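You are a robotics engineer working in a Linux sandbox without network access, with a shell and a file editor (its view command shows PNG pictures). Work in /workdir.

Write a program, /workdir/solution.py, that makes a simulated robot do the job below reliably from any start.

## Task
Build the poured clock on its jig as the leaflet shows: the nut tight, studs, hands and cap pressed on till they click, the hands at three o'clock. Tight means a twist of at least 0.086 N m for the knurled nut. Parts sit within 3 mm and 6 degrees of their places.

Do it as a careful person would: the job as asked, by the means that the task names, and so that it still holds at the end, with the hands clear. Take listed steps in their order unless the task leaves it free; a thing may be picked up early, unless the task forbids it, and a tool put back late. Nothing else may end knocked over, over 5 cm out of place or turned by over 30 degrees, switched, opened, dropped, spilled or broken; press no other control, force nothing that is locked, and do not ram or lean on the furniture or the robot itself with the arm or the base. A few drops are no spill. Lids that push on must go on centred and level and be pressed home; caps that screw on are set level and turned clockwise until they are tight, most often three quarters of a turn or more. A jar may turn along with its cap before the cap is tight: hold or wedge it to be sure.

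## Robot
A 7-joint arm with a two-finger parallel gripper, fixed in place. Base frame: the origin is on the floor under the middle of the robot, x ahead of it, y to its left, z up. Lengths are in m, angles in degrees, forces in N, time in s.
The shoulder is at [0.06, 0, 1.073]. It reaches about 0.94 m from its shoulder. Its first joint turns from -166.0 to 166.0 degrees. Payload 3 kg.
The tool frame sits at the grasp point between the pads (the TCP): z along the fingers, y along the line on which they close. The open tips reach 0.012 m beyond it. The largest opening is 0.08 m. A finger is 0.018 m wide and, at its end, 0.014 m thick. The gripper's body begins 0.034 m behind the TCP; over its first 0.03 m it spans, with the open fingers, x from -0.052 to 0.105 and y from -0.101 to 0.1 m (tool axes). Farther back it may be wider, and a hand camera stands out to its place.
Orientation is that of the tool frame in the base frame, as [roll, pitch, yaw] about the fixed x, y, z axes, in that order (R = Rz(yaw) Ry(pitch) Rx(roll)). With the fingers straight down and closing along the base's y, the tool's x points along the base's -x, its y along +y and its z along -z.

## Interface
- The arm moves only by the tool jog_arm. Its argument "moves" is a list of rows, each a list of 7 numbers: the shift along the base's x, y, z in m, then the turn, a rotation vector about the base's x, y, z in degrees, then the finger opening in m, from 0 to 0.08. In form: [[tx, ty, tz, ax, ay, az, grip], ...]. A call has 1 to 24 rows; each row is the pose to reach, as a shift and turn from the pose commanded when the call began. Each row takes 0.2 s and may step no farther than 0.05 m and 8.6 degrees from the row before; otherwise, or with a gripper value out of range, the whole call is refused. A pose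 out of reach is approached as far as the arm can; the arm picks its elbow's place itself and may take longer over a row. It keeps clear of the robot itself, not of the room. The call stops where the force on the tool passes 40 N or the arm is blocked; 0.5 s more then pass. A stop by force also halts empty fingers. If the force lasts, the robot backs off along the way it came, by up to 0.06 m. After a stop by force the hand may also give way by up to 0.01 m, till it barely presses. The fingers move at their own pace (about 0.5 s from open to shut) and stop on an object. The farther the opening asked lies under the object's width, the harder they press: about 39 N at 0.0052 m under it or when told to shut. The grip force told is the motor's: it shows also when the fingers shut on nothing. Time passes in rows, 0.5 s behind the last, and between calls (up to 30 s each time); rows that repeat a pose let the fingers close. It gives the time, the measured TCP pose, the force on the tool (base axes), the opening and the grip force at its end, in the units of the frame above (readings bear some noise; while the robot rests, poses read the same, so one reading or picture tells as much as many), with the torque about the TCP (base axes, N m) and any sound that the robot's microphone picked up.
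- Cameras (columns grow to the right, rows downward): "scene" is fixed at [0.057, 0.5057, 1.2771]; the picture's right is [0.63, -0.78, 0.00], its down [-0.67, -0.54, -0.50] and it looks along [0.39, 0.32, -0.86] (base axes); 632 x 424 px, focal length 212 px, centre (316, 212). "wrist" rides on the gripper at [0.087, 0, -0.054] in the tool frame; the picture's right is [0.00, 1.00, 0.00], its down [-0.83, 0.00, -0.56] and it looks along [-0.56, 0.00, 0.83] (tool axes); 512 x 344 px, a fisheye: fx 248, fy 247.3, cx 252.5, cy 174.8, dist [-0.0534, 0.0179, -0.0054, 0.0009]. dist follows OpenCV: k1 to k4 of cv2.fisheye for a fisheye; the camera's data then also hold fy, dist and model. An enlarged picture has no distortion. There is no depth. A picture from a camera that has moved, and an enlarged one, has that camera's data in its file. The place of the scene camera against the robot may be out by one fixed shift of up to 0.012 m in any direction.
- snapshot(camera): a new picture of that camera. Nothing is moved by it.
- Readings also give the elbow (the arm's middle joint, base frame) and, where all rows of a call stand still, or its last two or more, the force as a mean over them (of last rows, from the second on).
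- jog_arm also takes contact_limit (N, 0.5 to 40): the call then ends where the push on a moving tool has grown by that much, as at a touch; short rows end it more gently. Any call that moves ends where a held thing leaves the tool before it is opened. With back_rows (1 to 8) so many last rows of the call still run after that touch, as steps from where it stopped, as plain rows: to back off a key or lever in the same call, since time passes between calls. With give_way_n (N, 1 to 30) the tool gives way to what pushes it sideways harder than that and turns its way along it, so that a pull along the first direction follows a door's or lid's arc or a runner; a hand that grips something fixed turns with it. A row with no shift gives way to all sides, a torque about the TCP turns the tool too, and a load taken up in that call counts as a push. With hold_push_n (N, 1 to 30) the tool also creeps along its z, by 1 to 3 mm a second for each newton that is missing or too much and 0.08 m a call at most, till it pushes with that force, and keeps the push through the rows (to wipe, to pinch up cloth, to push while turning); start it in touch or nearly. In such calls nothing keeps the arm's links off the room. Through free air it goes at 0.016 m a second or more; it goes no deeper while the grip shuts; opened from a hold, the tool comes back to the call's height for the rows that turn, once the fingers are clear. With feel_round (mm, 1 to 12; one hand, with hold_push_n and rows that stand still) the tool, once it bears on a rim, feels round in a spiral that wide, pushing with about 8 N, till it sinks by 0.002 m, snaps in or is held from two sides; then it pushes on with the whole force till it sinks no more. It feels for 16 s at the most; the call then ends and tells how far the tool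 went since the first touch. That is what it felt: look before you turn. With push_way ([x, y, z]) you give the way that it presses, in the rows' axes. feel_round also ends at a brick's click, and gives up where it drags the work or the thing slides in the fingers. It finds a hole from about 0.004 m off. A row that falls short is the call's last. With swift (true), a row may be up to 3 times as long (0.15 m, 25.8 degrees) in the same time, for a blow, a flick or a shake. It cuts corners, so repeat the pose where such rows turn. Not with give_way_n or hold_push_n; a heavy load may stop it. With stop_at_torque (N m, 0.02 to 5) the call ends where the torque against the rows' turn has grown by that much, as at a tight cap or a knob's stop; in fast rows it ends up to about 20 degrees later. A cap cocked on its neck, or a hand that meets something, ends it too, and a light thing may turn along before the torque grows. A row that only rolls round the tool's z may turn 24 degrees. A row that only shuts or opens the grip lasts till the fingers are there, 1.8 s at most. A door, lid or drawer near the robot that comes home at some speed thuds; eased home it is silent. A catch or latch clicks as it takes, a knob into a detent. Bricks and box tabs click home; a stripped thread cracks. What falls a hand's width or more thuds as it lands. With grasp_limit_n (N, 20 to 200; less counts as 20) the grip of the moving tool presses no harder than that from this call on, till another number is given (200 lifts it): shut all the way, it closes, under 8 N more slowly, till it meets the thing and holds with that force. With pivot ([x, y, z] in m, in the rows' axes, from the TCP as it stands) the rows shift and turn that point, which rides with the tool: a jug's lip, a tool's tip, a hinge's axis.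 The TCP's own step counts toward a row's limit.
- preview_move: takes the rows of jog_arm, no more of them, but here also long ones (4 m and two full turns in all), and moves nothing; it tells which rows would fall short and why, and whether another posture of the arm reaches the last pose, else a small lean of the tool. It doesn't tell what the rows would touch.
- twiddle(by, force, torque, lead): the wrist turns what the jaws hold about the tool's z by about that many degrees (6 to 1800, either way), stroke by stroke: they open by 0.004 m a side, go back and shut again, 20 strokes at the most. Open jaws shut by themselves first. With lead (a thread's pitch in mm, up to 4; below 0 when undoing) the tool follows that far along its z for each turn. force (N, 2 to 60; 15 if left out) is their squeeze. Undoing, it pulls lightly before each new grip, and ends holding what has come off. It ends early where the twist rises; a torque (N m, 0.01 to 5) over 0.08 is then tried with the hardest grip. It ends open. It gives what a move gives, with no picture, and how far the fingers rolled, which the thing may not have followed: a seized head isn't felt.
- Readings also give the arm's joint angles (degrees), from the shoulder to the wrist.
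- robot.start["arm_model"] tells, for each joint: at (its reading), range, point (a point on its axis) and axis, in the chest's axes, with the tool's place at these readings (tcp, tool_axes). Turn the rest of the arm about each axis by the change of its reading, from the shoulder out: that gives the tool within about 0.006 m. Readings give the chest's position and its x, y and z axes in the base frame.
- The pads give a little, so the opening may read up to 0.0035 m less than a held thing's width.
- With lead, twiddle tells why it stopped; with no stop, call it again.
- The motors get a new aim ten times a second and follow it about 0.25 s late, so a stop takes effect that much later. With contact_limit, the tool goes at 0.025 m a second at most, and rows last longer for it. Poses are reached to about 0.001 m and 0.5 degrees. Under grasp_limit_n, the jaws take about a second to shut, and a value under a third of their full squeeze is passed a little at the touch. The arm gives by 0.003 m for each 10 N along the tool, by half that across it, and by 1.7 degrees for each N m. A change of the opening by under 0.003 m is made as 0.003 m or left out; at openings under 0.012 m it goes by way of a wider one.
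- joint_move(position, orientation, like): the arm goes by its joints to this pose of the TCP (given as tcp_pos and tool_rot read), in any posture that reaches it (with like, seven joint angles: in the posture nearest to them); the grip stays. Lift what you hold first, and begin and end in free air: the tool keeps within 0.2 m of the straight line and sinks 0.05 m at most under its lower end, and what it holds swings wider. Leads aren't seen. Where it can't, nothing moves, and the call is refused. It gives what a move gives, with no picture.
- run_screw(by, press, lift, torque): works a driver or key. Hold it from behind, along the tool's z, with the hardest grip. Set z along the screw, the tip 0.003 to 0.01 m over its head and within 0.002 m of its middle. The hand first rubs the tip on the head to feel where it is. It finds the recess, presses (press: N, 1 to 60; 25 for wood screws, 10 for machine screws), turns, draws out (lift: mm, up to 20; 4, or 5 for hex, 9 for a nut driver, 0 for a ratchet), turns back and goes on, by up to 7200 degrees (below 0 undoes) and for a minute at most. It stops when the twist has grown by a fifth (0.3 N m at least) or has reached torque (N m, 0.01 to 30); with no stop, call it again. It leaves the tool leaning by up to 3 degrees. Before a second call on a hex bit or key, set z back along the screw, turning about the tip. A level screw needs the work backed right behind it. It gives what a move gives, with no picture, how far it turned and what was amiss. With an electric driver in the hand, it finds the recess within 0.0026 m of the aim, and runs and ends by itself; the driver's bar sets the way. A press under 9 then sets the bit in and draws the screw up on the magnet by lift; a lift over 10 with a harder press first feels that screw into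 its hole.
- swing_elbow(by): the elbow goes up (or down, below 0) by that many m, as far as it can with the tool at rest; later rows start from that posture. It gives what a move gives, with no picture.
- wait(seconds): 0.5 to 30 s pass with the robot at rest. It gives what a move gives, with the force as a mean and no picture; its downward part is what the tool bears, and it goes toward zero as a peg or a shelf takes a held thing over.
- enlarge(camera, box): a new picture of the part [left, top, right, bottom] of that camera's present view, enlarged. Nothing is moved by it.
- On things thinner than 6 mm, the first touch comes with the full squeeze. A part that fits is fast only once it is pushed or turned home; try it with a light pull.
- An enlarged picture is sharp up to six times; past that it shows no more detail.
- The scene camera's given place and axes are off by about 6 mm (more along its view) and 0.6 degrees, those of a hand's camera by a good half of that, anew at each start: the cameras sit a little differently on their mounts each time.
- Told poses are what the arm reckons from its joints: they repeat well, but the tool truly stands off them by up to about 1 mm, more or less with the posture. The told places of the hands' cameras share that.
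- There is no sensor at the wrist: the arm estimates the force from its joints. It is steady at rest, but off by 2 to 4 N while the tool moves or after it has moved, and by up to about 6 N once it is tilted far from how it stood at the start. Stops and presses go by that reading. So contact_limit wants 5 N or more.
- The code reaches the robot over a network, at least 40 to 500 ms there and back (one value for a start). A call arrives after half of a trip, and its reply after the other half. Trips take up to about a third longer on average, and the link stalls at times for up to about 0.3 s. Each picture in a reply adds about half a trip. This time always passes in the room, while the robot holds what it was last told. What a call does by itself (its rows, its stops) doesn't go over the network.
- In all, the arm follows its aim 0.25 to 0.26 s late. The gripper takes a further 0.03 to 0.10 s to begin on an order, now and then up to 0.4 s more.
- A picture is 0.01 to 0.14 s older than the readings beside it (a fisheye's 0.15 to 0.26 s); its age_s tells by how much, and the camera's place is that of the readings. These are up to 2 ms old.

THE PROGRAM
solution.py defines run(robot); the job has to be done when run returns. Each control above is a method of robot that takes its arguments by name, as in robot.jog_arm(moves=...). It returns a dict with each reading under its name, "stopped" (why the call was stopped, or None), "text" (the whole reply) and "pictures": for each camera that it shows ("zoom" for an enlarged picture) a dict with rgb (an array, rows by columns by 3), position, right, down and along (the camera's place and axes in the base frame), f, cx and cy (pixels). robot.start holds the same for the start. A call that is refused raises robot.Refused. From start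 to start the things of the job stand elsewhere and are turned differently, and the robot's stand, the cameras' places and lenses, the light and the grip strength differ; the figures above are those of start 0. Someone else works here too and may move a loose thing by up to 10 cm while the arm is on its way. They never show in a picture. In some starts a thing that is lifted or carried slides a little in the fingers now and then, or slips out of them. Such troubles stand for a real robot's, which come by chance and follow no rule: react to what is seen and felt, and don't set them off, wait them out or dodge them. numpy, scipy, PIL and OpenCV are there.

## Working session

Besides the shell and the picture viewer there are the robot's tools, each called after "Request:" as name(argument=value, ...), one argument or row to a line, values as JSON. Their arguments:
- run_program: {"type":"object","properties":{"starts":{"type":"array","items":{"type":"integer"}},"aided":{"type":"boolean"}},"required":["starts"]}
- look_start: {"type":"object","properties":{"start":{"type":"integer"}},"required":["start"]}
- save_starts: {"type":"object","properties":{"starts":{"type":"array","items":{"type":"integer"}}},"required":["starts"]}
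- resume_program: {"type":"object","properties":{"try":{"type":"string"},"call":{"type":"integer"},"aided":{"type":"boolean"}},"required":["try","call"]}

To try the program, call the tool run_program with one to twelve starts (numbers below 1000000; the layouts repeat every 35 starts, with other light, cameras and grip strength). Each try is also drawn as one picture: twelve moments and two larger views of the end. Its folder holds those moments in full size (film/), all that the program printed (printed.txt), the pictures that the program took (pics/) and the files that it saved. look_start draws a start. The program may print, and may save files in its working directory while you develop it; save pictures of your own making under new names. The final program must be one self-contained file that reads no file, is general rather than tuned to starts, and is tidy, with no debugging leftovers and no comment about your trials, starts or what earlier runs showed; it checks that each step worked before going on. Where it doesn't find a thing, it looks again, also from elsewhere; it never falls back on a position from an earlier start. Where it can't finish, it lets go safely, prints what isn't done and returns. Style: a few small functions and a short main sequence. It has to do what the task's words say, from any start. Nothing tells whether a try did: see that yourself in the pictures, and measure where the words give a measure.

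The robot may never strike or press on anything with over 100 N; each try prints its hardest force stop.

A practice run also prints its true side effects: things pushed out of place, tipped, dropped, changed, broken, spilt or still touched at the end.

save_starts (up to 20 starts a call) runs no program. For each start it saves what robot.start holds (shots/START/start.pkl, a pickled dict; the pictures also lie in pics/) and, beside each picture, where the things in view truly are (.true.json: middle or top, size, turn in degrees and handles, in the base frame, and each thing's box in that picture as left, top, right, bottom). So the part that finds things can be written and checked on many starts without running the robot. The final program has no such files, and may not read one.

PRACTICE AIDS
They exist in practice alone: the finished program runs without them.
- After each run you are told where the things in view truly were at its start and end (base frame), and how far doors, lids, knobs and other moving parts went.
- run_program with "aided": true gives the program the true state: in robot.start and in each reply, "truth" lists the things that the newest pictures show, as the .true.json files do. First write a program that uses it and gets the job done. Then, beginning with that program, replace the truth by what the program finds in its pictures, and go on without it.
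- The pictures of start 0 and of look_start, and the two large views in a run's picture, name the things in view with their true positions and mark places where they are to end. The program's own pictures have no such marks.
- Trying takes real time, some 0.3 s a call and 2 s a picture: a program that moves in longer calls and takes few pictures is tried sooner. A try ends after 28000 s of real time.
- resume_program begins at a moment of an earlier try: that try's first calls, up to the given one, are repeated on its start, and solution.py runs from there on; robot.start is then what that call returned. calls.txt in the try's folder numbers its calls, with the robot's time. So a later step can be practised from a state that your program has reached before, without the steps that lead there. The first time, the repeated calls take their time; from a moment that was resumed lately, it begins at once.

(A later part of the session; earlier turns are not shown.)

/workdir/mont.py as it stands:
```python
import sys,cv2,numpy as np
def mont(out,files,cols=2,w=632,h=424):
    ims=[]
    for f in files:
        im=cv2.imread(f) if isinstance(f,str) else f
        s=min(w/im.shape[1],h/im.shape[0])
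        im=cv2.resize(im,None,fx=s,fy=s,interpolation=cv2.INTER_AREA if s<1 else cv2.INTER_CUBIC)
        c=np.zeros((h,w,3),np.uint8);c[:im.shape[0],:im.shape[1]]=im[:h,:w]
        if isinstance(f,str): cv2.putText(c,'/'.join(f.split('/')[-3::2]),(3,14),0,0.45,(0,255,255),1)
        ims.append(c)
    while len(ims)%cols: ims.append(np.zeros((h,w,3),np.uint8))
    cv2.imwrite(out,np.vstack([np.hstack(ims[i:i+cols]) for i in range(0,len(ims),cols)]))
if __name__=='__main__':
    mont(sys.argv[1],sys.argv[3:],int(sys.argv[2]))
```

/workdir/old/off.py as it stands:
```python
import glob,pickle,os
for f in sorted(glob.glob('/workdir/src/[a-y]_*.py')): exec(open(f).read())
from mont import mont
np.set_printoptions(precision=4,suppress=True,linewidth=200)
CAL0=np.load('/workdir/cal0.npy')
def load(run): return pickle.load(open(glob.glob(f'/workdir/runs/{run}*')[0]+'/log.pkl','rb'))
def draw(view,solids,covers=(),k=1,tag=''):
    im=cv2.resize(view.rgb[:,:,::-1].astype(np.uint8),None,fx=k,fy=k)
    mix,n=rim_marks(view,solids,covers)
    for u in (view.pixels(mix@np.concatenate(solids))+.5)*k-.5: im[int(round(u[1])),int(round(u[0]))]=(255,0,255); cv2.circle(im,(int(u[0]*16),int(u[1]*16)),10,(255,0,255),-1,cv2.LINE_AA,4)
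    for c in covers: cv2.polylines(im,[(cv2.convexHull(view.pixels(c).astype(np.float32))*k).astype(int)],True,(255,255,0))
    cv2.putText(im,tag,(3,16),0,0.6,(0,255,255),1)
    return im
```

```bash
cd /workdir && cat src/f_steps.py; cat devlib.py; cat mk.sh rs.py lg.sh edit1.py
```

```text
# ---------------------------------------------------------------- the steps

def any_turn(point):
    return [Pose(point, axes) for axes in all_round(15)]


def look_round(bench):
    """Finds the jig and the leaflet, and sets the camera right."""
    find_jig(bench)
    for spot in SPOTS:
        bench.survey(spot)
    find_leaflet(bench)
    persist(bench, calibrate)
    persist(bench, measure_jig)
    for _, movement in max((bench.sightings(spot, MOVEMENT)[:1] for spot in SPOTS), key=lambda found: [score for score, _ in found]):
        bench.arm.things['movement'] = movement @ np.concatenate([grid((-0.03, 0.03), (-0.03, 0.03), 0.002, 0.006).reshape(-1, 3), disc(0.008, 0.043)])


def seat_movement(bench):
    arm, goal = bench.arm, bench.jig + MOVEMENT.seat * UP
    arm.things.pop('movement', None)
    put_in(bench, MOVEMENT, [goal], NEST_TOP)
    release(bench)
    spindle, quality = fit(bench.stereo(goal.pos + 0.025 * UP, 0.03), SPINDLE, goal, [0.002, 0.002, 0.003, 0.01, 0.01, 0.01], (0.002, 0.001, 0.0006))
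    if quality < 0.4 or spindle.apart(goal)[0] > 0.003:
        raise Trouble('it is not down in the nest')
    bench.spindle = at_height(spindle.pos, 0)
    arm.things['spindle'] = bench.spindle + disc(0.002, SPINDLE_TOP)
    bench.fitted.append(bench.spindle)


def stud_in_the_way(bench):
    """A loose stud that the face would cover or hem in, or None."""
    for spot in SPOTS[0], SPOTS[3]:
        bench.survey(spot)
        seen = [(score, kind, pose.pos) for kind in (GOLD_STUD, WHITE_STUD) for score, pose in bench.sightings(spot, kind)]
        for score, kind, point in sorted(seen, key=lambda sighting: -sighting[0]):
            distance = flat(point - bench.spindle)
            if score > 0.56 and 0.03 < distance < 0.16 and not (distance > 0.11 and on_wood(bench.surveys[spot], point)):
                part = examine(bench, kind, point)
                if part:
                    return part


def clear_studs(bench):
    for _ in range(12):
        part = stud_in_the_way(bench)
        if not part:
            return
        if part.kind.stance == 'upright':
            carry(bench, part, any_turn(free_rack_hole(bench) + 0.005 * UP), RACK_TOP, 0.003)
            release(bench)
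        else:
            stand_up(bench, part)


def put_washer(bench, kind):
    seat = at_height(bench.spindle, kind.seat)
    put_in(bench, kind, any_turn(seat + 0.003 * UP), SPINDLE_TOP)
    release(bench)
    if abs(touch(bench.arm, seat + kind.top * UP, 0.012)) > 0.0018:
        raise Trouble('it does not lie on its seat')


def scoop(face, lift, slope, opening):
    """The tool on its side, its lower finger under the face's tip, which it has tipped up by lift degrees."""
    edge = face @ ([0, 0.04, -0.008] - turned(-lift, 0, 0) @ [0, 0.131, 0])
    return Pose(edge, tool_axes(face.yaw + 180, 0, 90 - slope)) @ Pose([0, -opening / 2, 0.008])


def take_face(bench):
    """Slips a finger under the face's tip, tips it up on its rest and pinches it."""
    arm, face = bench.arm, find_face(bench)
    face = ring_pose([bench.look(face.pos, 0.075, height=0.2, lean=5, pitch=15)], face)
    face = level(at_height(face.pos, REST_TOP + 0.008), face.yaw)
    under = scoop(face, 0, 48, 0.05) + -0.0015 * UP
    before = under + -0.045 * face.axes[:, 1]
    arm.travel(before + 0.1 * UP, 0.05)
    if not (arm.move(before, step=0.005, contact_limit=8) and arm.move(under, step=0.005, rest=2)):
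        raise Trouble('the hand met something')
    tipping = [*np.linspace((0, 48, 0.05), (8, 42, 0.04), 9), *np.linspace((8, 42, 0.04), (12, 37, 0.028), 7)]
    arm.follow([(scoop(face, *state), state[2]) for state in tipping] + [(scoop(face, 12, 37, 0.02), 0.0)] * 6)
    arm.follow([(scoop(face, *state), 0.0) for state in np.linspace((12, 37, 0.02), (22, 25, 0.009), 11)])
    arm.move(Pose(at_height(arm.aim.pos, 0.875), tool_axes(face.yaw + 180, 0, 80)), step=0.008, rest=1)
    if arm.opening < 0.003:
        raise Trouble('it is not in the fingers')


def face_in_hand(bench):
    """The pose of the face's middle in the tool's frame, from its outline seen edge on."""
    views = [bench.eye.enlarge(box) for box in ([192, 0, 312, 110], [192, 220, 312, 340])]
    middle = Pose([0, 0.083, 0])
    outline = kind('face', BLACK, [middle @ np.concatenate(HALVES) + 0.004 * UP])
    pinch, quality = fit(views, outline, views[0].tool @ Pose(axes=turned(90, 0, 0)),
                         [0.002, 0.004, 0.001, 1, 1, 5], (0.006, 0.003, 0.001, 0.0006))
    return views[0].tool.inverse() @ pinch @ middle


def lay_face(bench):
    arm, jig = bench.arm, bench.jig

    def tool(z, slope):
        return Pose(at_height(bench.spindle, z), jig.axes @ turned(-slope, 0, 0)) @ hold.inverse()

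    take_face(bench)
    hold = Pose([0, 0, 0.083], turned(90, 0, 0))
    arm.move(tool(0.846, 10), rest=1)
    hold = face_in_hand(bench)
    arm.move(tool(0.828, 10), step=0.005, rest=1)
    arm.follow([(tool(*state), 0.0) for state in [*np.linspace((0.828, 10), (0.824, 10), 4), *np.linspace((0.824, 10), (0.8065, 16), 14)]])
    arm.follow([(arm.aim, opening) for opening in (0.012, 0.012, 0.016, 0.02, 0.02, *np.linspace(0.024, 0.06, 10), 0.06)])
    arm.follow([(pose, 0.08) for pose in path(arm.aim, arm.aim + -0.045 * jig.axes[:, 1], 0.004)])
    arm.rise(0.92)


def measure_face(bench):
    """Notes where the face lies on the jig, once it lies flat; where it is cocked, its high side is pressed down."""
    goal = level(at_height(bench.spindle, FACE_TOP), bench.jig.yaw)
    bench.arm.things['face'] = face_points(goal)
    for force in (6, 12, 20, None):
        face = ring_pose([bench.look(goal.pos, 0.07, turn=turn) for turn in (0, 90)], goal)
        bench.face = level(at_height(face.pos, 0), face.yaw)
        if flat(face.pos - goal.pos) < 0.003 and face.apart(goal)[1] < 6:
            if face.tilt() < 1 and face.pos[2] < FACE_TOP + 0.0015:
                return
            if force:
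                touch(bench.arm, goal.pos - 0.04 * unit(bearing(face.axes[:, 2])), 0.0, force)
    raise Trouble('the face does not lie on the jig as it should')


def twiddle(bench, by, torque):
    """Turns the nut from a centred grip; tells whether it met this twist."""
    arm = bench.arm
    arm.move(Pose(at_height(bench.spindle, 0.8015), tool_axes(attitude(arm.aim)[2])), step=0.003, rest=1)
    reply = arm.robot.twiddle(by=by, force=15, lead=1.25, torque=torque)
    arm.read(reply)
    arm.aim, arm.grip, arm.rests = arm.pose, NUT.width + 0.012, 0
    arm.set_grip(arm.grip)
    arm.unwind()
    return 'twist' in str(reply['stopped'])


def screw_nut(bench):
    seat = Pose(at_height(bench.spindle, NUT.seat))
    persist(bench, put_in, NUT, any_turn(seat.pos + 0.0075 * UP), SPINDLE_TOP)
    release(bench)
    for _ in range(3):
        bench.arm.unwind()
        if any(twiddle(bench, 720, 0.12) for _ in range(5)):
            for _ in range(3):
                twiddle(bench, 60, 0.2)
        nut, quality = fit(bench.stereo(seat.pos, 0.025), NUT, seat, SPREAD)
        if quality > 0.4 and nut.pos[2] < NUT.seat + 0.0012:
            return measure_face(bench)
        bench.arm.travel(Pose(at_height(bench.spindle, 0.83), tool_axes(bearing(bench.spindle - SHOULDER) + 45)), 0.03)
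    raise Trouble('the nut does not go down')


def press_on(bench, kind, goals, rim):
    """Fits a part that is pressed on till it clicks; if the grip is too weak for that, the fingertips do it."""
    arm = bench.arm
    clicked = press(arm, persist(bench, put_in, kind, goals, rim))
    release(bench)
    if not clicked:
        height = touch(arm, goals[0].pos + kind.top * UP, 0.007 if kind.holes else 0.0)
        if not press(arm, arm.aim + -height * UP) and arm.pose.pos[2] - TIPS > kind.seat + kind.top + 0.001:
            raise Trouble(f'the {kind.name} does not click')


def set_stud(bench, hour):
    kind = WHITE_STUD if hour % 3 else GOLD_STUD
    seat = bench.face @ HOURS[hour] + kind.seat * UP
    press_on(bench, kind, any_turn(seat), FACE_TOP)
    bench.arm.things[hour] = seat + disc(kind.width / 2, kind.top)[::3]
    bench.fitted.append(seat)


def set_hand(bench, kind, hour):
    twelve = bench.jig.yaw + wrap(bench.face.yaw - bench.jig.yaw) / 2
    goal = level(at_height(bench.face.pos, kind.seat), twelve + bearing(HOURS[hour]))
    press_on(bench, kind, [goal], SPINDLE_TOP)
    pose, quality = fit(bench.stereo(goal.pos, 0.06), kind, goal, SPREAD)


def set_cap(bench):
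    press_on(bench, CAP, any_turn(at_height(bench.face.pos, CAP.seat)), SPINDLE_TOP)
    pose, quality = fit(bench.stereo(at_height(bench.face.pos, CAP.seat), 0.07), CAP, Pose(at_height(bench.face.pos, CAP.seat)), SPREAD)


STEPS = [('the look round', look_round),
         ('the movement', persist, seat_movement),
         ('clearing the jig', persist, clear_studs),
         ('the rubber washer', persist, put_washer, RUBBER),
         ('the face', persist, lay_face),
         ('seating the face', measure_face),
         ('the brass washer', persist, put_washer, BRASS),
         ('the nut', screw_nut),
         *[(f'the stud at {hour}', set_stud, hour) for hour in (12, 3, 6, 9, 1, 2, 4, 5, 7, 8, 10, 11)],
         ('the hour hand', set_hand, HOUR_HAND, 3),
         ('the minute hand', set_hand, MINUTE_HAND, 12),
         ('the cap', set_cap)]


def run(robot):
    bench = Bench(robot)
    for done, (name, step, *details) in enumerate(STEPS):
        try:
            step(bench, *details)
        except (Trouble, robot.Refused) as trouble:
            print(f'Stopped at {name}: {trouble}. Not done:', ', '.join(left[0] for left in STEPS[done:]))
            break
    let_go(bench)
    bench.arm.rise(0.95)


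# ================= development hooks
import pickle,sys,traceback
np.set_printoptions(precision=4,suppress=True,linewidth=200)
DEV=Record(step=0,n=0,pic=0,t=0,truth=[],bench=None,views=[])
KNOWN={'time_s','tcp_pos','tool_rot','force','moment','opening','grip_force','joint angles','elbow','stopped','text','pictures','truth','mean force','chest position','chest axes',"joints allow a turn about the tool's z of",'arm_model','stops so far'}
_print=print
def say(*a):
    with open('log.txt','a') as f: _print(f'[{DEV.n} {DEV.t:.0f}]',*a,file=f)
def print(*a): say('!!',*a); _print(f'[{DEV.n}]',' '.join(map(str,a))[:110])
class Spy:
    def __init__(s,robot): 
        s._r=robot; s.start=dict(robot.start); s.Refused=robot.Refused
        if 'wrist' not in s.start.get('pictures',{}): s.start['pictures']=robot.snapshot(camera='wrist')['pictures']
        s.start.setdefault('arm_model',{'range':[0]*6+[[-209,119]]})
    def __getattr__(s,k):
        f=getattr(s._r,k)
        def g(**kw):
            r=f(**kw); DEV.n+=1; DEV.t=r.get('time_s',DEV.t)
            if r.get('truth') is not None: DEV.truth=r['truth']
            x={k:v for k,v in r.items() if k not in KNOWN and not k.startswith('stopped in')}
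            if k not in('snapshot','enlarge') and (r['stopped'] or x or kw.get('contact_limit',0)>30): say('   #',k,r.get('tcp_pos'),'F',r.get('force'),'w',r.get('opening'),(r['stopped'] or '').replace('the force on the tool changed by as much as was asked','touch')[:70],x or '')
            return r
        return g
def _wrap(name,before=None,after=None):
    f=globals()[name]
    def g(*a,**k):
        if before: before(*a,**k)
        r=f(*a,**k)
        if after: after(r,*a,**k)
        return r
    g.__name__=name; globals()[name]=g
_enl=Eye.enlarge
def _enlarge(s,box):
    v=_enl(s,box); DEV.pic+=1; v.n=DEV.pic; fr=sys._getframe(1); names=[]
    while fr and len(names)<3:
        if fr.f_code.co_name not in('g','zoom','look','stereo','<listcomp>','persist'): names.append(fr.f_code.co_name)
        fr=fr.f_back
    p=dict(v.picture); p['rgb']=cv2.imencode('.jpg',p['rgb'],[cv2.IMWRITE_JPEG_QUALITY,95,cv2.IMWRITE_JPEG_SAMPLING_FACTOR,cv2.IMWRITE_JPEG_SAMPLING_FACTOR_444])[1]
    with open('views.pkl','ab') as f: pickle.dump(dict(n=v.n,call=DEV.n,tag='/'.join(names),picture=p,camera=(v.camera.pos,v.camera.axes),tool=(v.tool.pos,v.tool.axes),table=v.table,truth=DEV.truth),f)
    return v
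Eye.enlarge=_enlarge
def _truth(kind,pose):
    c=[x for x in DEV.truth if kind.name.split()[0] in x['name'] and kind.name.split()[-1] in x['name'] and flat(np.array(x['centre'])-pose.pos)<0.04]
    if not c: return ''
    x=min(c,key=lambda x:flat(np.array(x['centre'])-pose.pos)); return f"| true {np.round((np.array(x['centre'])-pose.pos)*1e3,1)} yaw {x['yaw']} tilt {x['tilt']} z {x['foot_top_z']}"
def _fit(r,views,kind,guess,*a):
    who=sys._getframe(2).f_code.co_name
    if who.startswith('<') or who=='best_fit': return
    d=guess.inverse()@r[0]
    with open('fits.pkl','ab') as f: pickle.dump(dict(who=who,views=[v.n for v in views],kind=kind.name,solids=kind.solids,guess=(guess.pos,guess.axes),pose=(r[0].pos,r[0].axes),q=r[1]),f)
    say('  fit',who,kind.name+('(lying)' if any(kind is k for k in FALLEN) else ''),[v.n for v in views],r[0].pos,f'yaw {r[0].yaw:.1f} tilt {r[0].tilt():.1f} q {r[1]:.2f} moved',np.round((r[0].pos-guess.pos)*1e3,1),f'{guess.apart(r[0])[1]:.1f}',_truth(kind,r[0]))
_wrap('fit',after=_fit)
def _best(r,views,kind,guess):
    if r[1]<0.55: return
    with open('fits.pkl','ab') as f: pickle.dump(dict(who='examine',views=[v.n for v in views],kind=kind.name,solids=kind.solids,guess=(guess.pos,guess.axes),pose=(r[0].pos,r[0].axes),q=r[1]),f)
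    say('  fit examine',kind.name,kind.stance,[v.n for v in views],r[0].pos,f'yaw {r[0].yaw:.1f} tilt {r[0].tilt():.1f} q {r[1]:.2f}',_truth(kind,r[0]))
_wrap('best_fit',after=_best)
def _grip(r,bench,part,goals):
    g,w=r; t=part.pose@g
    say('  grip at',np.round(bench.jig.inverse()@part.pose.pos,3),'yaw',round(wrap(attitude(t)[2]-bench.jig.yaw-90)),'lean',round(flat(attitude(t))),'shift',round(g.inverse().pos[0]*1e3),'tips',round((g@[0,0,TIPS])[2]*1e3,1),'w',round(w,4),'clear',np.round(clearances(t,w+PLAY,np.array([p for p in np.concatenate([bench.arm.obstacles(),clutter(bench,part)]) if p[2]>t.pos[2]-TIPS-0.0005]))*1e3),'over',round(overreach(t)*1e3))
_wrap('choose_grip',after=_grip)
_wrap('look_at_held',after=lambda r,b:say('  held',b.held.hold.pos*1e3,'w',b.arm.opening,b.arm.reply['grip_force'],'aim-pose',(b.arm.aim.pos-b.arm.pose.pos)*1e3,[round(x) for x in b.arm.reply['joint angles']]))
_wrap('lower',after=lambda r,b,*a:say('  lowered: tool-goal',(b.arm.pose.pos-r.pos)*1e3,'F',b.arm.reply['force']))
_wrap('press',after=lambda r,arm,t:say('  pressed',r,(arm.pose.pos-t.pos)*1e3))
_wrap('touch',after=lambda r,*a:say('  touch',round(r*1e3,1)))
_wrap('calibrate',after=lambda r,b:say('  mount',(b.eye.told.inverse()@b.eye.mount).pos*1e3,b.eye.told.apart(b.eye.mount)[1]))
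_wrap('find_leaflet',after=lambda r,b:say('  leaflet',b.jig.inverse()@b.arm.things['leaflet'][[0,125]]))
def _state(b):
    S=lambda p:None if p is None else (p.pos.tolist(),p.axes.tolist())
    with open('states.pkl','ab') as f: pickle.dump(dict(call=DEV.n,jig=S(b.jig),face=S(b.face),spindle=b.spindle,mount=S(b.eye.mount),told=S(b.eye.told),table=b.eye.table,things=b.arm.things,fitted=b.fitted,step=DEV.step),f)
for _n in ('look_round','clear_studs','stand_up','seat_movement','put_washer','lay_face','measure_face','screw_nut','set_stud','set_hand','set_cap'):
    _wrap(_n,before=lambda b,*a,_n=_n:(say('==',_n,*[getattr(x,'name',x if isinstance(x,int) else '') for x in a]),_state(b)))
def _relink():
    for i,s in enumerate(STEPS): STEPS[i]=tuple(globals()[x.__name__] if callable(x) else x for x in s)
_relink()
_run=run
def run(robot):
    try: _run(Spy(robot))
    except Exception: traceback.print_exc(file=sys.stdout)
    say('end')
#!/bin/sh
cat src/[a-y]_*.py > final.py; cat final.py devlib.py $1 > solution.py; python3 -c "import ast;ast.parse(open('/workdir/solution.py').read())"; wc -l final.py
# rs.py RUN call stepname  -> x_res.py : restores the bench at that call and goes on from that step
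import sys,pickle,base64
exec(open('/workdir/off.py').read())
R=Run(sys.argv[1]); call=int(sys.argv[2]); st=[s for s in R.states if s['call']<=call][-1]
L=lambda x: x.tolist() if isinstance(x,np.ndarray) else x
st={k:L(v) for k,v in st.items()}
st['things']={k:np.round(v,4).tolist() for k,v in st['things'].items() if k!='leaflet'}|{'leaflet':np.round(st['things']['leaflet'],4).tolist()}
st['fitted']=[L(x) for x in st.get('fitted',([st['spindle']] if st['spindle'] is not None else [])+[np.mean(v,0) for k,v in st['things'].items() if isinstance(k,int)])]
import zlib
blob=base64.b64encode(zlib.compress(pickle.dumps(st,2))).decode()
open('/workdir/x_res.py','w').write(f'''
import base64,zlib
def restore(b):
    st=pickle.loads(zlib.decompress(base64.b64decode("{blob}")))
    P=lambda p:None if p is None else Pose(p[0],np.array(p[1]))
    b.jig,b.face,b.eye.mount,b.eye.told=P(st['jig']),P(st['face']),P(st['mount']),P(st['told'])
    b.spindle=None if st['spindle'] is None else np.array(st['spindle']); b.eye.table=np.array(st['table'],np.float32)
    b.arm.things={{k:np.array(v) for k,v in st['things'].items()}}; b.fitted=[np.array(x) for x in st['fitted']]
    DEV.n={call}
    for spot in SPOTS: b.survey(spot)
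STEPS[:]=[('restore',restore)]+STEPS[[s[0] for s in STEPS].index({sys.argv[3]!r}):]
''')
print('state of call',st['call'])
#!/bin/sh
# condensed log
d=$(ls -d runs/$1 runs/$1_* 2>/dev/null | head -1); f=$d/log.txt; [ -f $f ] || f=$d/printed.txt
grep -v "fit take .* \[[0-9]*\] \|fit free_rack" $f | sed -e 's/moved \[[^]]*\] [0-9.]*//; s/; the commanded pose.*//; s/  */ /g; s/jog_arm //; s/stopped in //' | cut -c1-${2:-150}
import re
def sub(path, old, new, count=1):
    s=open(path).read()
    assert old in s, (path, old[:60])
    open(path,'w').write(s.replace(old,new,count))
def block(path, start, end, new):
    s=open(path).read(); i=s.index(start); j=s.index(end,i) if end else len(s)
    open(path,'w').write(s[:i]+new+s[j:])
A,B,C,D,E,F=[f'/workdir/src/{n}.py' for n in 'a_base b_see c_kit d_find e_handle f_steps'.split()]
```

```bash
cd /workdir && cat off.py sv.py; ls runs | tail -30
```

```text
import glob,pickle,os,time
for f in sorted(glob.glob('/workdir/src/[a-y]_*.py')): exec(compile(open(f).read(),f,'exec'))
from mont import mont
np.set_printoptions(precision=4,suppress=True,linewidth=200)
def rundir(run): return sorted(glob.glob(f'/workdir/runs/{run}*'),key=len)[0]
def load(run): return pickle.load(open(rundir(run)+'/log.pkl','rb'))
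MOUNT0=Pose([0.0866,0,-0.0536],Rotation.from_matrix(np.array([[0.0, -0.827, -0.5622], [1.0, 0.0, 0.0], [0.0, -0.5622, 0.827]])).as_matrix())
def oldview(c,mount=MOUNT0,table=None):
    tool=camera_pose(c)@MOUNT0.inverse(); v=View(c,tool@mount,table); v.tool=tool; return v
def draw(view,kind=None,pose=None,k=1,tag=''):
    im=cv2.resize(view.picture['rgb'][:,:,::-1].astype(np.uint8),None,fx=k,fy=k)
    if kind and pose:
        S=[pose@s for s in kind.solids]; mix,n=outline(view,S)
        for u in (view.pixels(mix@np.concatenate(S))+.5)*k-.5: cv2.circle(im,(int(u[0]*16),int(u[1]*16)),14,(255,0,255),-1,cv2.LINE_AA,4)
    cv2.putText(im,tag,(3,20),0,0.7,(0,255,255),2)
    return im
def classes(view):
    t=view.image.transpose(2,0,1)
    im=GOLD.share(*t)[...,None]*[0,220,255]+WHITE.share(*t)[...,None]*[255,255,255]+BLACK.share(*t)[...,None]*[255,60,0]+WOOD.share(*t)[...,None]*[0,0,140]
    return np.clip(im,0,255).astype(np.uint8)
def unpickle(path):
    if not os.path.exists(path): return []
    out=[]
    with open(path,'rb') as f:
        while True:
            try: out.append(pickle.load(f))
            except EOFError: return out
class Run:
    def __init__(s,name):
        s.dir=rundir(name); s.raw={v['n']:v for v in unpickle(s.dir+'/views.pkl')}; s.fits=unpickle(s.dir+'/fits.pkl'); s.states=unpickle(s.dir+'/states.pkl')
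    def view(s,n):
        r=s.raw[n]; p=dict(r['picture']); p['rgb']=cv2.imdecode(p['rgb'],1); v=View(p,Pose(*r['camera']),r['table']); v.tool=Pose(*r['tool']); v.n=n; v.truth=r['truth']; v.tag=r['tag']; return v
    def bench(s,k=-1):
        st=s.states[k]; P=lambda p:None if p is None else Pose(p[0],np.array(p[1]))
        b=Bench.__new__(Bench); b.arm=Arm.__new__(Arm); b.arm.things=st['things']; b.jig=P(st['jig']); b.face=P(st['face']); b.spindle=st['spindle']; b.surveys={}; b.eye=Record(mount=P(st['mount']),told=P(st['told'])); return b
    def pic(s,n):
        v=s.view(n); fs=[f for f in s.fits if n in f['views']]
        if not fs: return draw(v,tag=f'{n} {v.tag[:22]}')
        f=fs[-1]; return draw(v,Record(solids=f['solids']),Pose(*f['pose']),tag=f"{n} {f['who'][:14]} {f['q']:.2f}")
def sheet(ims,cols=4,size=400,name='m'):
    ims=[cv2.copyMakeBorder(i,0,max(i.shape[:2])-i.shape[0],0,max(i.shape[:2])-i.shape[1],0) for i in ims]
    ims=[cv2.resize(i,(size,size),interpolation=cv2.INTER_AREA) for i in ims]
    while len(ims)%cols: ims.append(ims[0]*0)
    cv2.imwrite(f'/workdir/pics/{name}.png',np.vstack([np.hstack(ims[i:i+cols]) for i in range(0,len(ims),cols)]))
# sv.py cols size RUN:n,n,n RUN:n-n ...
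import sys
exec(open('/workdir/off.py').read())
ims=[]
for a in sys.argv[3:]:
    r,ns=a.split(':'); R=Run(r)
    for x in ns.split(','):
        lo,_,hi=x.partition('-')
        ims+=[R.pic(n) for n in range(int(lo),int(hi or lo)+1)]
sheet(ims,int(sys.argv[1]),int(sys.argv[2]))
023_start5
023_start8
024_start0
025_start0
025_start14
025_start5
025_start9
026_start0
026_start5
027_start0
027_start14
027_start5
027_start9
028_start0
028_start17
028_start5
028_start8
029_start5
030_start0
030_start1
030_start13
030_start14
030_start17
030_start2
030_start3
030_start4
030_start6
030_start7
030_start8
030_start9
```

View /workdir/start0/pics/000_scene.png

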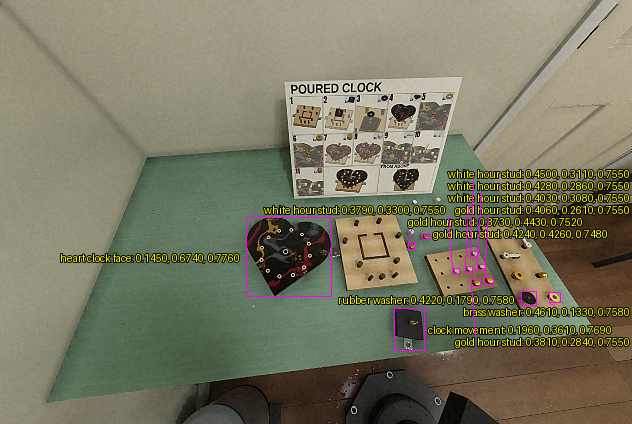

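```bash
cd /workdir && ./lg.sh 030_start2 170 | head -150
```

```text
[0 0] == look_round
[15 21] leaflet [[-0.4907 0.2064 0.74 ]
 [ 0.5087 0.1716 0.74 ]]
[19 31] fit find_face face [9] [0.6624 0.4564 0.783 ] yaw -129.0 tilt 0.0 q 0.91 | true [ -0.4 0.6 -27. ] yaw -123.0 tilt 0 z [0.74, 0.772]
[31 51] fit ring_pose face [10] [0.6616 0.4573 0.785 ] yaw -129.1 tilt 0.4 q 1.00 | true [ 0.4 -0.3 -29. ] yaw -123.0 tilt 0 z [0.74, 0.772]
[31 51] fit ring_pose face [11] [0.6623 0.4565 0.7851] yaw -129.1 tilt 0.2 q 1.00 | true [ -0.3 0.5 -29.1] yaw -123.0 tilt 0 z [0.74, 0.772]
[31 51] fit ring_pose face [12] [0.661 0.4566 0.7843] yaw -129.0 tilt 0.2 q 1.00 | true [ 1. 0.4 -28.3] yaw -123.0 tilt 0 z [0.74, 0.772]
[31 51] fit ring_pose face [13] [0.6619 0.4569 0.7849] yaw -129.2 tilt 0.2 q 1.00 | true [ 0.1 0.1 -28.9] yaw -123.0 tilt 0 z [0.74, 0.772]
[31 51] fit ring_pose face [14] [0.6621 0.4567 0.7846] yaw -129.1 tilt 0.1 q 1.00 | true [ -0.1 0.3 -28.6] yaw -123.0 tilt 0 z [0.74, 0.772]
[31 51] fit ring_pose face [15] [0.6626 0.4572 0.7848] yaw -129.0 tilt 0.2 q 1.00 | true [ -0.6 -0.2 -28.8] yaw -123.0 tilt 0 z [0.74, 0.772]
[31 51] mount [ 0.4256 -2.5558 4.0923] 0.2813683004555268
[35 65] fit measure_jig nest [16, 17] [0.685 0.2507 0.7624] yaw -89.7 tilt 0.0 q 0.96 
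[35 65] == seat_movement
[41 81] fit examine movement upright [19, 20] [0.5113 0.2588 0.7566] yaw 36.5 tilt 0.0 q 0.99 | true [ 4.7 -8.8 12.4] yaw -144.0 tilt 0 z [0.74, 0.798]
[41 81] grip at [-0.009 -0.174 0.757] yaw 6 lean 0 shift 0 tips 3.0 w 0.008 clear [ 7. 20. 47. 30. 84.] over -263
[43 85] fit take movement [19, 20, 21] [0.5114 0.2589 0.7567] yaw -143.3 tilt 0.6 q 0.89 | true [ 4.6 -8.9 12.3] yaw -144.0 tilt 0 z [0.74, 0.798]
[48 96] fit look_at_held movement [22] [0.6846 0.251 0.7958] yaw -90.0 tilt 0.5 q 0.72 | true [ 9.4 -2. 12.2] yaw -90.0 tilt 0 z [0.778, 0.837]
[48 96] held [-0.0395 0.564 14.6651] w 0.007 29.1 aim-pose [-0.049 0.1497 0.2705] [8, 43, 16, 97, -16, 42, -29]
[50 100] lowered: tool-goal [0.2288 0.119 1.2402] F [-0.7, -1.2, 1.2]
[56 108] fit seat_movement spindle [23, 24] [0.6851 0.2501 0.774 ] yaw -89.7 tilt 0.0 q 1.00 
[56 108] == clear_studs
[62 116] fit examine white stud upright [26, 27] [0.8081 0.1696 0.7518] yaw 0.0 tilt 0.0 q 0.90 | true [-0.1 -0.6 -3.8] yaw -164.0 tilt 0 z [0.74, 0.756]
[62 116] fit examine white stud inverted [26, 27] [0.8081 0.1696 0.751 ] yaw 0.0 tilt 0.0 q 0.89 | true [-0.1 -0.6 -3. ] yaw -164.0 tilt 0 z [0.74, 0.756]
[68 140] grip at [0.082 0.123 0.752] yaw 0 lean 0 shift 0 tips -1.5 w 0.012 clear [24. 21. 26. 29. 55.] over -18
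[70 144] fit take white stud [26, 27, 31] [0.808 0.1698 0.752 ] yaw 0.1 tilt 0.3 q 0.89 | true [ 0. -0.8 -4. ] yaw -164.0 tilt 0 z [0.74, 0.756]
[75 155] fit look_at_held white stud [32] [0.6426 0.0698 0.7808] yaw 0.3 tilt 0.1 q 0.89 | true [-0.6 -0.8 -3.8] yaw -164.0 tilt 0 z [0.769, 0.785]
[75 155] held [ 0.3779 0.5739 10.3342] w 0.011 29.0 aim-pose [-0.004 -0.4917 -0.1282] [3, 33, 4, 118, -5, 29, 10]
[77 159] lowered: tool-goal [ 0.0715 -0.1498 -0.2362] F [-0.8, -1.8, 0.4]
[85 171] fit examine white stud upright [34, 35] [0.8 0.2516 0.7521] yaw -0.1 tilt 0.0 q 1.00 | true [ 0. -0.6 -4.1] yaw 7.0 tilt 0 z [0.74, 0.756]
[85 171] fit examine white stud inverted [34, 35] [0.8 0.2516 0.7513] yaw -0.1 tilt 0.0 q 1.00 | true [ 0. -0.6 -3.3] yaw 7.0 tilt 0 z [0.74, 0.756]
[85 171] == stand_up 
[85 171] grip at [-0. 0.115 0.751] yaw 30 lean 0 shift 0 tips -1.5 w 0.012 clear [ 4. 10. 21. 28. 33.] over -4
[87 189] fit take white stud(lying) [34, 35, 36] [0.7998 0.2517 0.7512] yaw 0.2 tilt 0.1 q 0.91 | true [ 0.2 -0.7 -3.2] yaw 7.0 tilt 0 z [0.74, 0.756]
[92 200] fit look_at_held white stud(lying) [37] [0.5098 0.2503 0.7596] yaw -14.6 tilt 0.5 q 0.54 | true [ 0.2 -1.3 -2.6] yaw -7.0 tilt 0 z [0.749, 0.765]
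[92 200] held [ 0.1499 0.5837 11.257 ] w 0.0108 29.1 aim-pose [ 0.0008 -0.0604 -0.3146] [18, 29, 9, 132, -12, 20, 22]
[94 204] # [0.511, 0.2495, 0.7619] F [-0.6, -2.1, 1.0] w 0.0108 row 4: touch
[95 221] # [0.5091, 0.251, 0.7621] F [-1.6, -3.9, 8.2] w 0.0108 {'the tool went since the first touch': [-0.002, 0.0016, 0.0]}
[96 223] # [0.5087, 0.2515, 0.7621] F [-1.9, -2.3, -0.1] w 0.0108 row 5: touch
[97 240] # [0.5106, 0.2489, 0.7615] F [1.1, -0.1, 7.0] w 0.0108 {'the tool went since the first touch': [0.0016, -0.0028, 0.0]}
[98 242] # [0.5093, 0.2481, 0.7618] F [-1.9, -1.9, 1.9] w 0.0108 row 4: touch
[99 256] # [0.5137, 0.2511, 0.7556] F [-1.0, -1.4, 1.4] w 0.0108 row 3: it sank and bears again, or is held from two sides; {'the tool went since the first touch': [0.004
[99 256] lowered: tool-goal [ 0. 0. -0.1575] F [-1.0, -1.4, 1.4]
[105 264] fit examine white stud upright [38, 39] [0.5169 0.2491 0.746 ] yaw -0.0 tilt 0.0 q 0.56 | true [-3.9 -1.1 0. ] yaw -79.0 tilt 90 z [0.74, 0.752]
[105 264] fit examine white stud lying [38, 39] [0.517 0.2494 0.7461] yaw -169.7 tilt 0.0 q 0.90 | true [-4. -1.4 -0.1] yaw -79.0 tilt 90 z [0.74, 0.752]
[105 264] fit examine white stud inverted [38, 39] [0.5168 0.2491 0.7454] yaw -0.0 tilt 0.0 q 0.59 | true [-3.8 -1.1 0.6] yaw -79.0 tilt 90 z [0.74, 0.752]
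clear_studs: it rolled away
[106 280] == clear_studs
[110 285] == put_washer rubber washer
[116 294] fit examine rubber washer upright [43, 44] [ 0.4941 -0.0661 0.7578] yaw 0.1 tilt 0.0 q 0.92 | true [-1.1 0.1 0.2] yaw 89.0 tilt 0 z [0.757, 0.76]
[116 294] grip at [ 0.316 -0.193 0.758] yaw -30 lean 0 shift 0 tips -3.0 w 0.028 clear [214. 200. 144. 221. 156.] over -340
[118 299] fit take rubber washer [43, 44, 45] [ 0.4941 -0.0661 0.7577] yaw -0.1 tilt 0.5 q 0.95 | true [-1.1 0.1 0.3] yaw 89.0 tilt 0 z [0.757, 0.76]
[123 310] fit look_at_held rubber washer [46] [0.6852 0.2511 0.8331] yaw 45.0 tilt 2.2 q 0.85 | true [-0.2 -1.1 -0.1] yaw 133.0 tilt 3 z [0.831, 0.836]
[123 310] held [-0.039 0.5151 8.3739] w 0.0261 11.4 aim-pose [-0.0729 -0.4103 0.1413] [14, 39, 8, 98, -7, 43, 11]
[125 316] lowered: tool-goal [ 0.5459 -0.2344 0.5136] F [0.1, -2.2, 0.9]
[130 323] # [0.6854, 0.2501, 0.7897] F [-1.0, -1.0, 1.7] w 0.0121 row 9: touch
[130 323] touch 0.7
[130 323] == lay_face
[135 335] fit find_face face [48] [0.6618 0.4575 0.7784] yaw -128.8 tilt 0.0 q 0.91 | true [ 0.2 -0.5 -22.4] yaw -123.0 tilt 0 z [0.74, 0.772]
[137 338] fit ring_pose face [49] [0.662 0.4572 0.7804] yaw -128.9 tilt 0.3 q 1.00 | true [ -0. -0.2 -24.4] yaw -123.0 tilt 0 z [0.74, 0.772]
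[146 365] fit face_in_hand face [50, 51] [0.602 0.25 0.8596] yaw -90.0 tilt 9.9 q 0.80 
[151 382] == measure_face
[155 391] fit ring_pose face [52, 53] [0.6843 0.2493 0.7849] yaw -91.3 tilt 0.1 q 0.99 | true [-6.3 -0.3 -3.9] yaw -91.0 tilt 0 z [0.777, 0.785]
[155 391] == put_washer brass washer
[161 402] fit examine brass washer upright [55, 56] [ 0.4919 -0.1262 0.758 ] yaw -0.2 tilt 0.0 q 0.71 | true [0.1 0.2 0. ] yaw 89.0 tilt 0 z [0.757, 0.759]
[161 402] grip at [ 0.376 -0.195 0.758] yaw -31 lean 0 shift 0 tips -2.3 w 0.02 clear [270. 257. 197. 243. 209.] over -330
[163 413] fit take brass washer [55, 56, 57] [ 0.4924 -0.126 0.7578] yaw 0.0 tilt 1.0 q 0.95 | true [-0.4 0. 0.2] yaw 89.0 tilt 0 z [0.757, 0.759]
[168 424] fit look_at_held brass washer [58] [0.6849 0.2508 0.8318] yaw 29.9 tilt 1.4 q 0.81 | true [-0.9 -0.8 0.2] yaw 113.0 tilt 1 z [0.831, 0.833]
[168 424] held [0.6564 0.5556 9.4285] w 0.0182 7.8 aim-pose [ 0.0796 -0.1803 0.0016] [11, 39, 12, 98, -11, 44, 29]
[170 429] lowered: tool-goal [-0.0719 -0.546 -0.1149] F [-0.1, 0.7, -0.6]
[175 436] # [0.685, 0.2497, 0.7992] F [-0.9, -2.3, -1.1] w 0.0122 row 8: touch
[175 436] touch 0.6
[175 436] == screw_nut
[182 447] fit examine nut upright [60, 61] [ 0.5439 -0.0674 0.7603] yaw 0.1 tilt 0.0 q 0.93 | true [-0.9 0.4 0.7] yaw 88.0 tilt 0 z [0.757, 0.765]
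[182 447] grip at [ 0.317 -0.143 0.76 ] yaw -15 lean 0 shift 0 tips -3.0 w 0.0218 clear [206. 192. 133. 210. 145.] over -293
[184 456] fit take nut [60, 61, 62] [ 0.5441 -0.0672 0.7607] yaw 0.4 tilt 1.0 q 0.88 | true [-1.1 0.2 0.3] yaw 88.0 tilt 0 z [0.757, 0.765]
[189 467] fit look_at_held nut [63] [0.6858 0.2505 0.8347] yaw 15.1 tilt 0.7 q 0.96 | true [-0.8 -0.5 0.3] yaw 103.0 tilt 0 z [0.831, 0.839]
[189 467] held [0.1072 0.6147 9.1621] w 0.0205 29.3 aim-pose [-0.7488 0.1511 0.3238] [12, 39, 11, 98, -10, 45, 27]
[191 472] # [0.6852, 0.2496, 0.8069] F [-2.0, -0.4, 0.1] w 0.0205 row 10: touch
[191 472] lowered: tool-goal [-0.182 0.1269 -0.0604] F [-2.0, -0.4, 0.1]
[195 517] # twiddle [0.6855, 0.2497, 0.7982] F [-0.2, -2.5, -2.6] w 0.0329 {'fingers rolled': 720.0, 'strokes': 5}
[199 573] # twiddle [0.685, 0.2497, 0.799] F [-0.6, -1.8, 1.2] w 0.0342 {'fingers rolled': 720.0, 'strokes': 6}
[203 625] # twiddle [0.6852, 0.25, 0.7987] F [-0.2, -1.2, -0.8] w 0.032 the twist at the wrist rose to the torque asked for {'fingers rolled': 686.0, 'strokes': 6}
[207 646] # twiddle [0.6848, 0.2495, 0.8014] F [-0.7, -3.1, -0.6] w 0.0328 {'fingers rolled': 60.0, 'strokes': 2}
[211 662] # twiddle [0.6855, 0.2502, 0.8018] F [-0.7, -1.1, 0.2] w 0.0319 the twist at the wrist rose to the torque asked for {'fingers rolled': 2.0, 'strokes': 2}
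[215 681] # twiddle [0.6847, 0.2492, 0.8018] F [-1.9, -1.0, -1.0] w 0.0329 {'fingers rolled': 60.0, 'strokes': 2}
[222 692] fit screw_nut nut [64, 65] [0.6854 0.2502 0.7906] yaw 0.1 tilt 0.0 q 0.71 | true [-0.4 -0.2 -0.6] yaw 86.0 tilt 0 z [0.786, 0.794]
[222 692] == measure_face
[226 698] fit ring_pose face [66, 67] [0.6849 0.2498 0.7848] yaw -92.1 tilt 0.1 q 1.00 | true [-5.9 -0.8 -3.8] yaw -92.0 tilt 0 z [0.777, 0.785]
[226 698] == set_stud 12
[232 709] fit examine gold stud upright [69, 70] [0.6102 0.0678 0.7576] yaw 0.0 tilt 0.0 q 1.00 | true [-1.2 0.2 -2.6] yaw 91.0 tilt 0 z [0.747, 0.763]
[232 709] fit examine gold stud inverted [69, 70] [0.6102 0.0678 0.7568] yaw 0.0 tilt 0.0 q 1.00 | true [-1.2 0.2 -1.8] yaw 91.0 tilt 0 z [0.747, 0.763]
[232 709] grip at [ 0.182 -0.076 0.758] yaw 45 lean 0 shift 0 tips -1.5 w 0.015 clear [ 6. 15. 42. 49. 80.] over -228
[234 719] fit take gold stud [69, 70, 71] [0.6096 0.068 0.7584] yaw -0.0 tilt 0.3 q 0.89 | true [-0.6 -0. -3.4] yaw 91.0 tilt 0 z [0.747, 0.763]
[239 729] fit look_at_held gold stud [72] [0.745 0.2486 0.8118] yaw -44.9 tilt 0.3 q 0.73 | true [ 0. -0.6 -3.8] yaw 47.0 tilt 0 z [0.8, 0.817]
[239 729] held [0.1508 0.5614 9.9555] w 0.0139 29.2 aim-pose [-0.1756 -0.357 -0.1393] [16, 50, 5, 81, -6, 50, 23]
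[241 734] lowered: tool-goal [ 0.6274 -0.0237 1.1413] F [-2.1, -1.9, 1.6]
[242 735] # [0.7458, 0.2472, 0.8004] F [-4.7, -2.8, 7.6] w 0.0139 
[243 736] # [0.7459, 0.2474, 0.8002] F [-4.7, -4.2, 11.6] w 0.0139 
[244 738] # [0.7459, 0.2473, 0.7995] F [-5.0, -2.8, 14.3] w 0.0139 
[245 739] # [0.7463, 0.2473, 0.7975] F [-3.2, -4.2, 15.1] w 0.0139 {'heard': 'snap'}
[246 740] pressed True [ 0.2274 0.0763 -1.8587]
[247 742] == set_stud 3
[254 752] fit examine gold stud upright [74, 75] [0.6108 0.0348 0.7579] yaw 0.0 tilt 0.0 q 1.00 | true [-0.8 0.2 -2.9] yaw 91.0 tilt 0 z [0.747, 0.763]
[254 752] fit examine gold stud inverted [74, 75] [0.6108 0.0348 0.7571] yaw 0.0 tilt 0.0 q 1.00 | true [-0.8 0.2 -2.1] yaw 91.0 tilt 0 z [0.747, 0.763]
[254 752] grip at [ 0.215 -0.075 0.758] yaw 45 lean 0 shift 0 tips -1.5 w 0.015 clear [ 7. 15. 42. 49. 80.] over -231
[256 763] fit take gold stud [74, 75, 76] [0.6106 0.0351 0.7589] yaw 0.1 tilt 0.3 q 0.87 | true [-0.6 -0.1 -3.9] yaw 91.0 tilt 0 z [0.747, 0.763]
[261 774] fit look_at_held gold stud [77] [0.6824 0.1903 0.8114] yaw -45.0 tilt 0.5 q 0.71 | true [-0.4 -0.3 -3.4] yaw 46.0 tilt 0 z [0.799, 0.816]
[261 774] held [-0.0675 0.5717 10.6313] w 0.0137 29.0 aim-pose [ 0.1611 0.0712 -0.0586] [13, 37, 4, 104, -4, 39, 19]
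[263 778] # [0.6826, 0.1895, 0.8069] F [-1.0, -3.0, 0.8] w 0.0137 row 6: touch
[264 795] # [0.6854, 0.1909, 0.8016] F [-1.9, -3.6, 6.5] w 0.0139 {'the tool went since the first touch': [0.0018, 0.0015, -0.0052]}
[265 796] lowered: tool-goal [0. 0. 1.369] F [-2.4, -5.3, 8.5]
[266 798] # [0.6861, 0.1908, 0.8009] F [-0.7, -5.6, 12.2] w 0.0139 
[267 799] # [0.6876, 0.1907, 0.7994] F [1.1, -4.3, 13.9] w 0.014 
[268 801] # [0.6883, 0.1903, 0.7974] F [1.9, -3.7, 15.1] w 0.014 
[269 802] pressed False [ 1.9 -1.3 -2.531]
[274 809] # [0.6815, 0.1903, 0.8146] F [-1.0, -1.7, 1.5] w 0.0 row 3: touch
[274 809] touch 8.6
[275 812] # [0.6839, 0.1901, 0.8143] F [-4.7, -3.4, 21.9] w 0.0 
[276 813] # [0.6852, 0.1905, 0.8144] F [-3.9, -4.2, 25.9] w 0.0 
[277 815] # [0.686, 0.1902, 0.8145] F [-2.6, -4.2, 30.4] w 0.0 
[278 816] pressed False [-0.5 -0.2 8.2]
Stopped at the stud at 3: the gold stud does not click. Not done: the stud at 3, the stud at 6, the stud at 9, the stud at 1, the stud at 2, the stud at 4, the stud at 5,
[281 821] end
```

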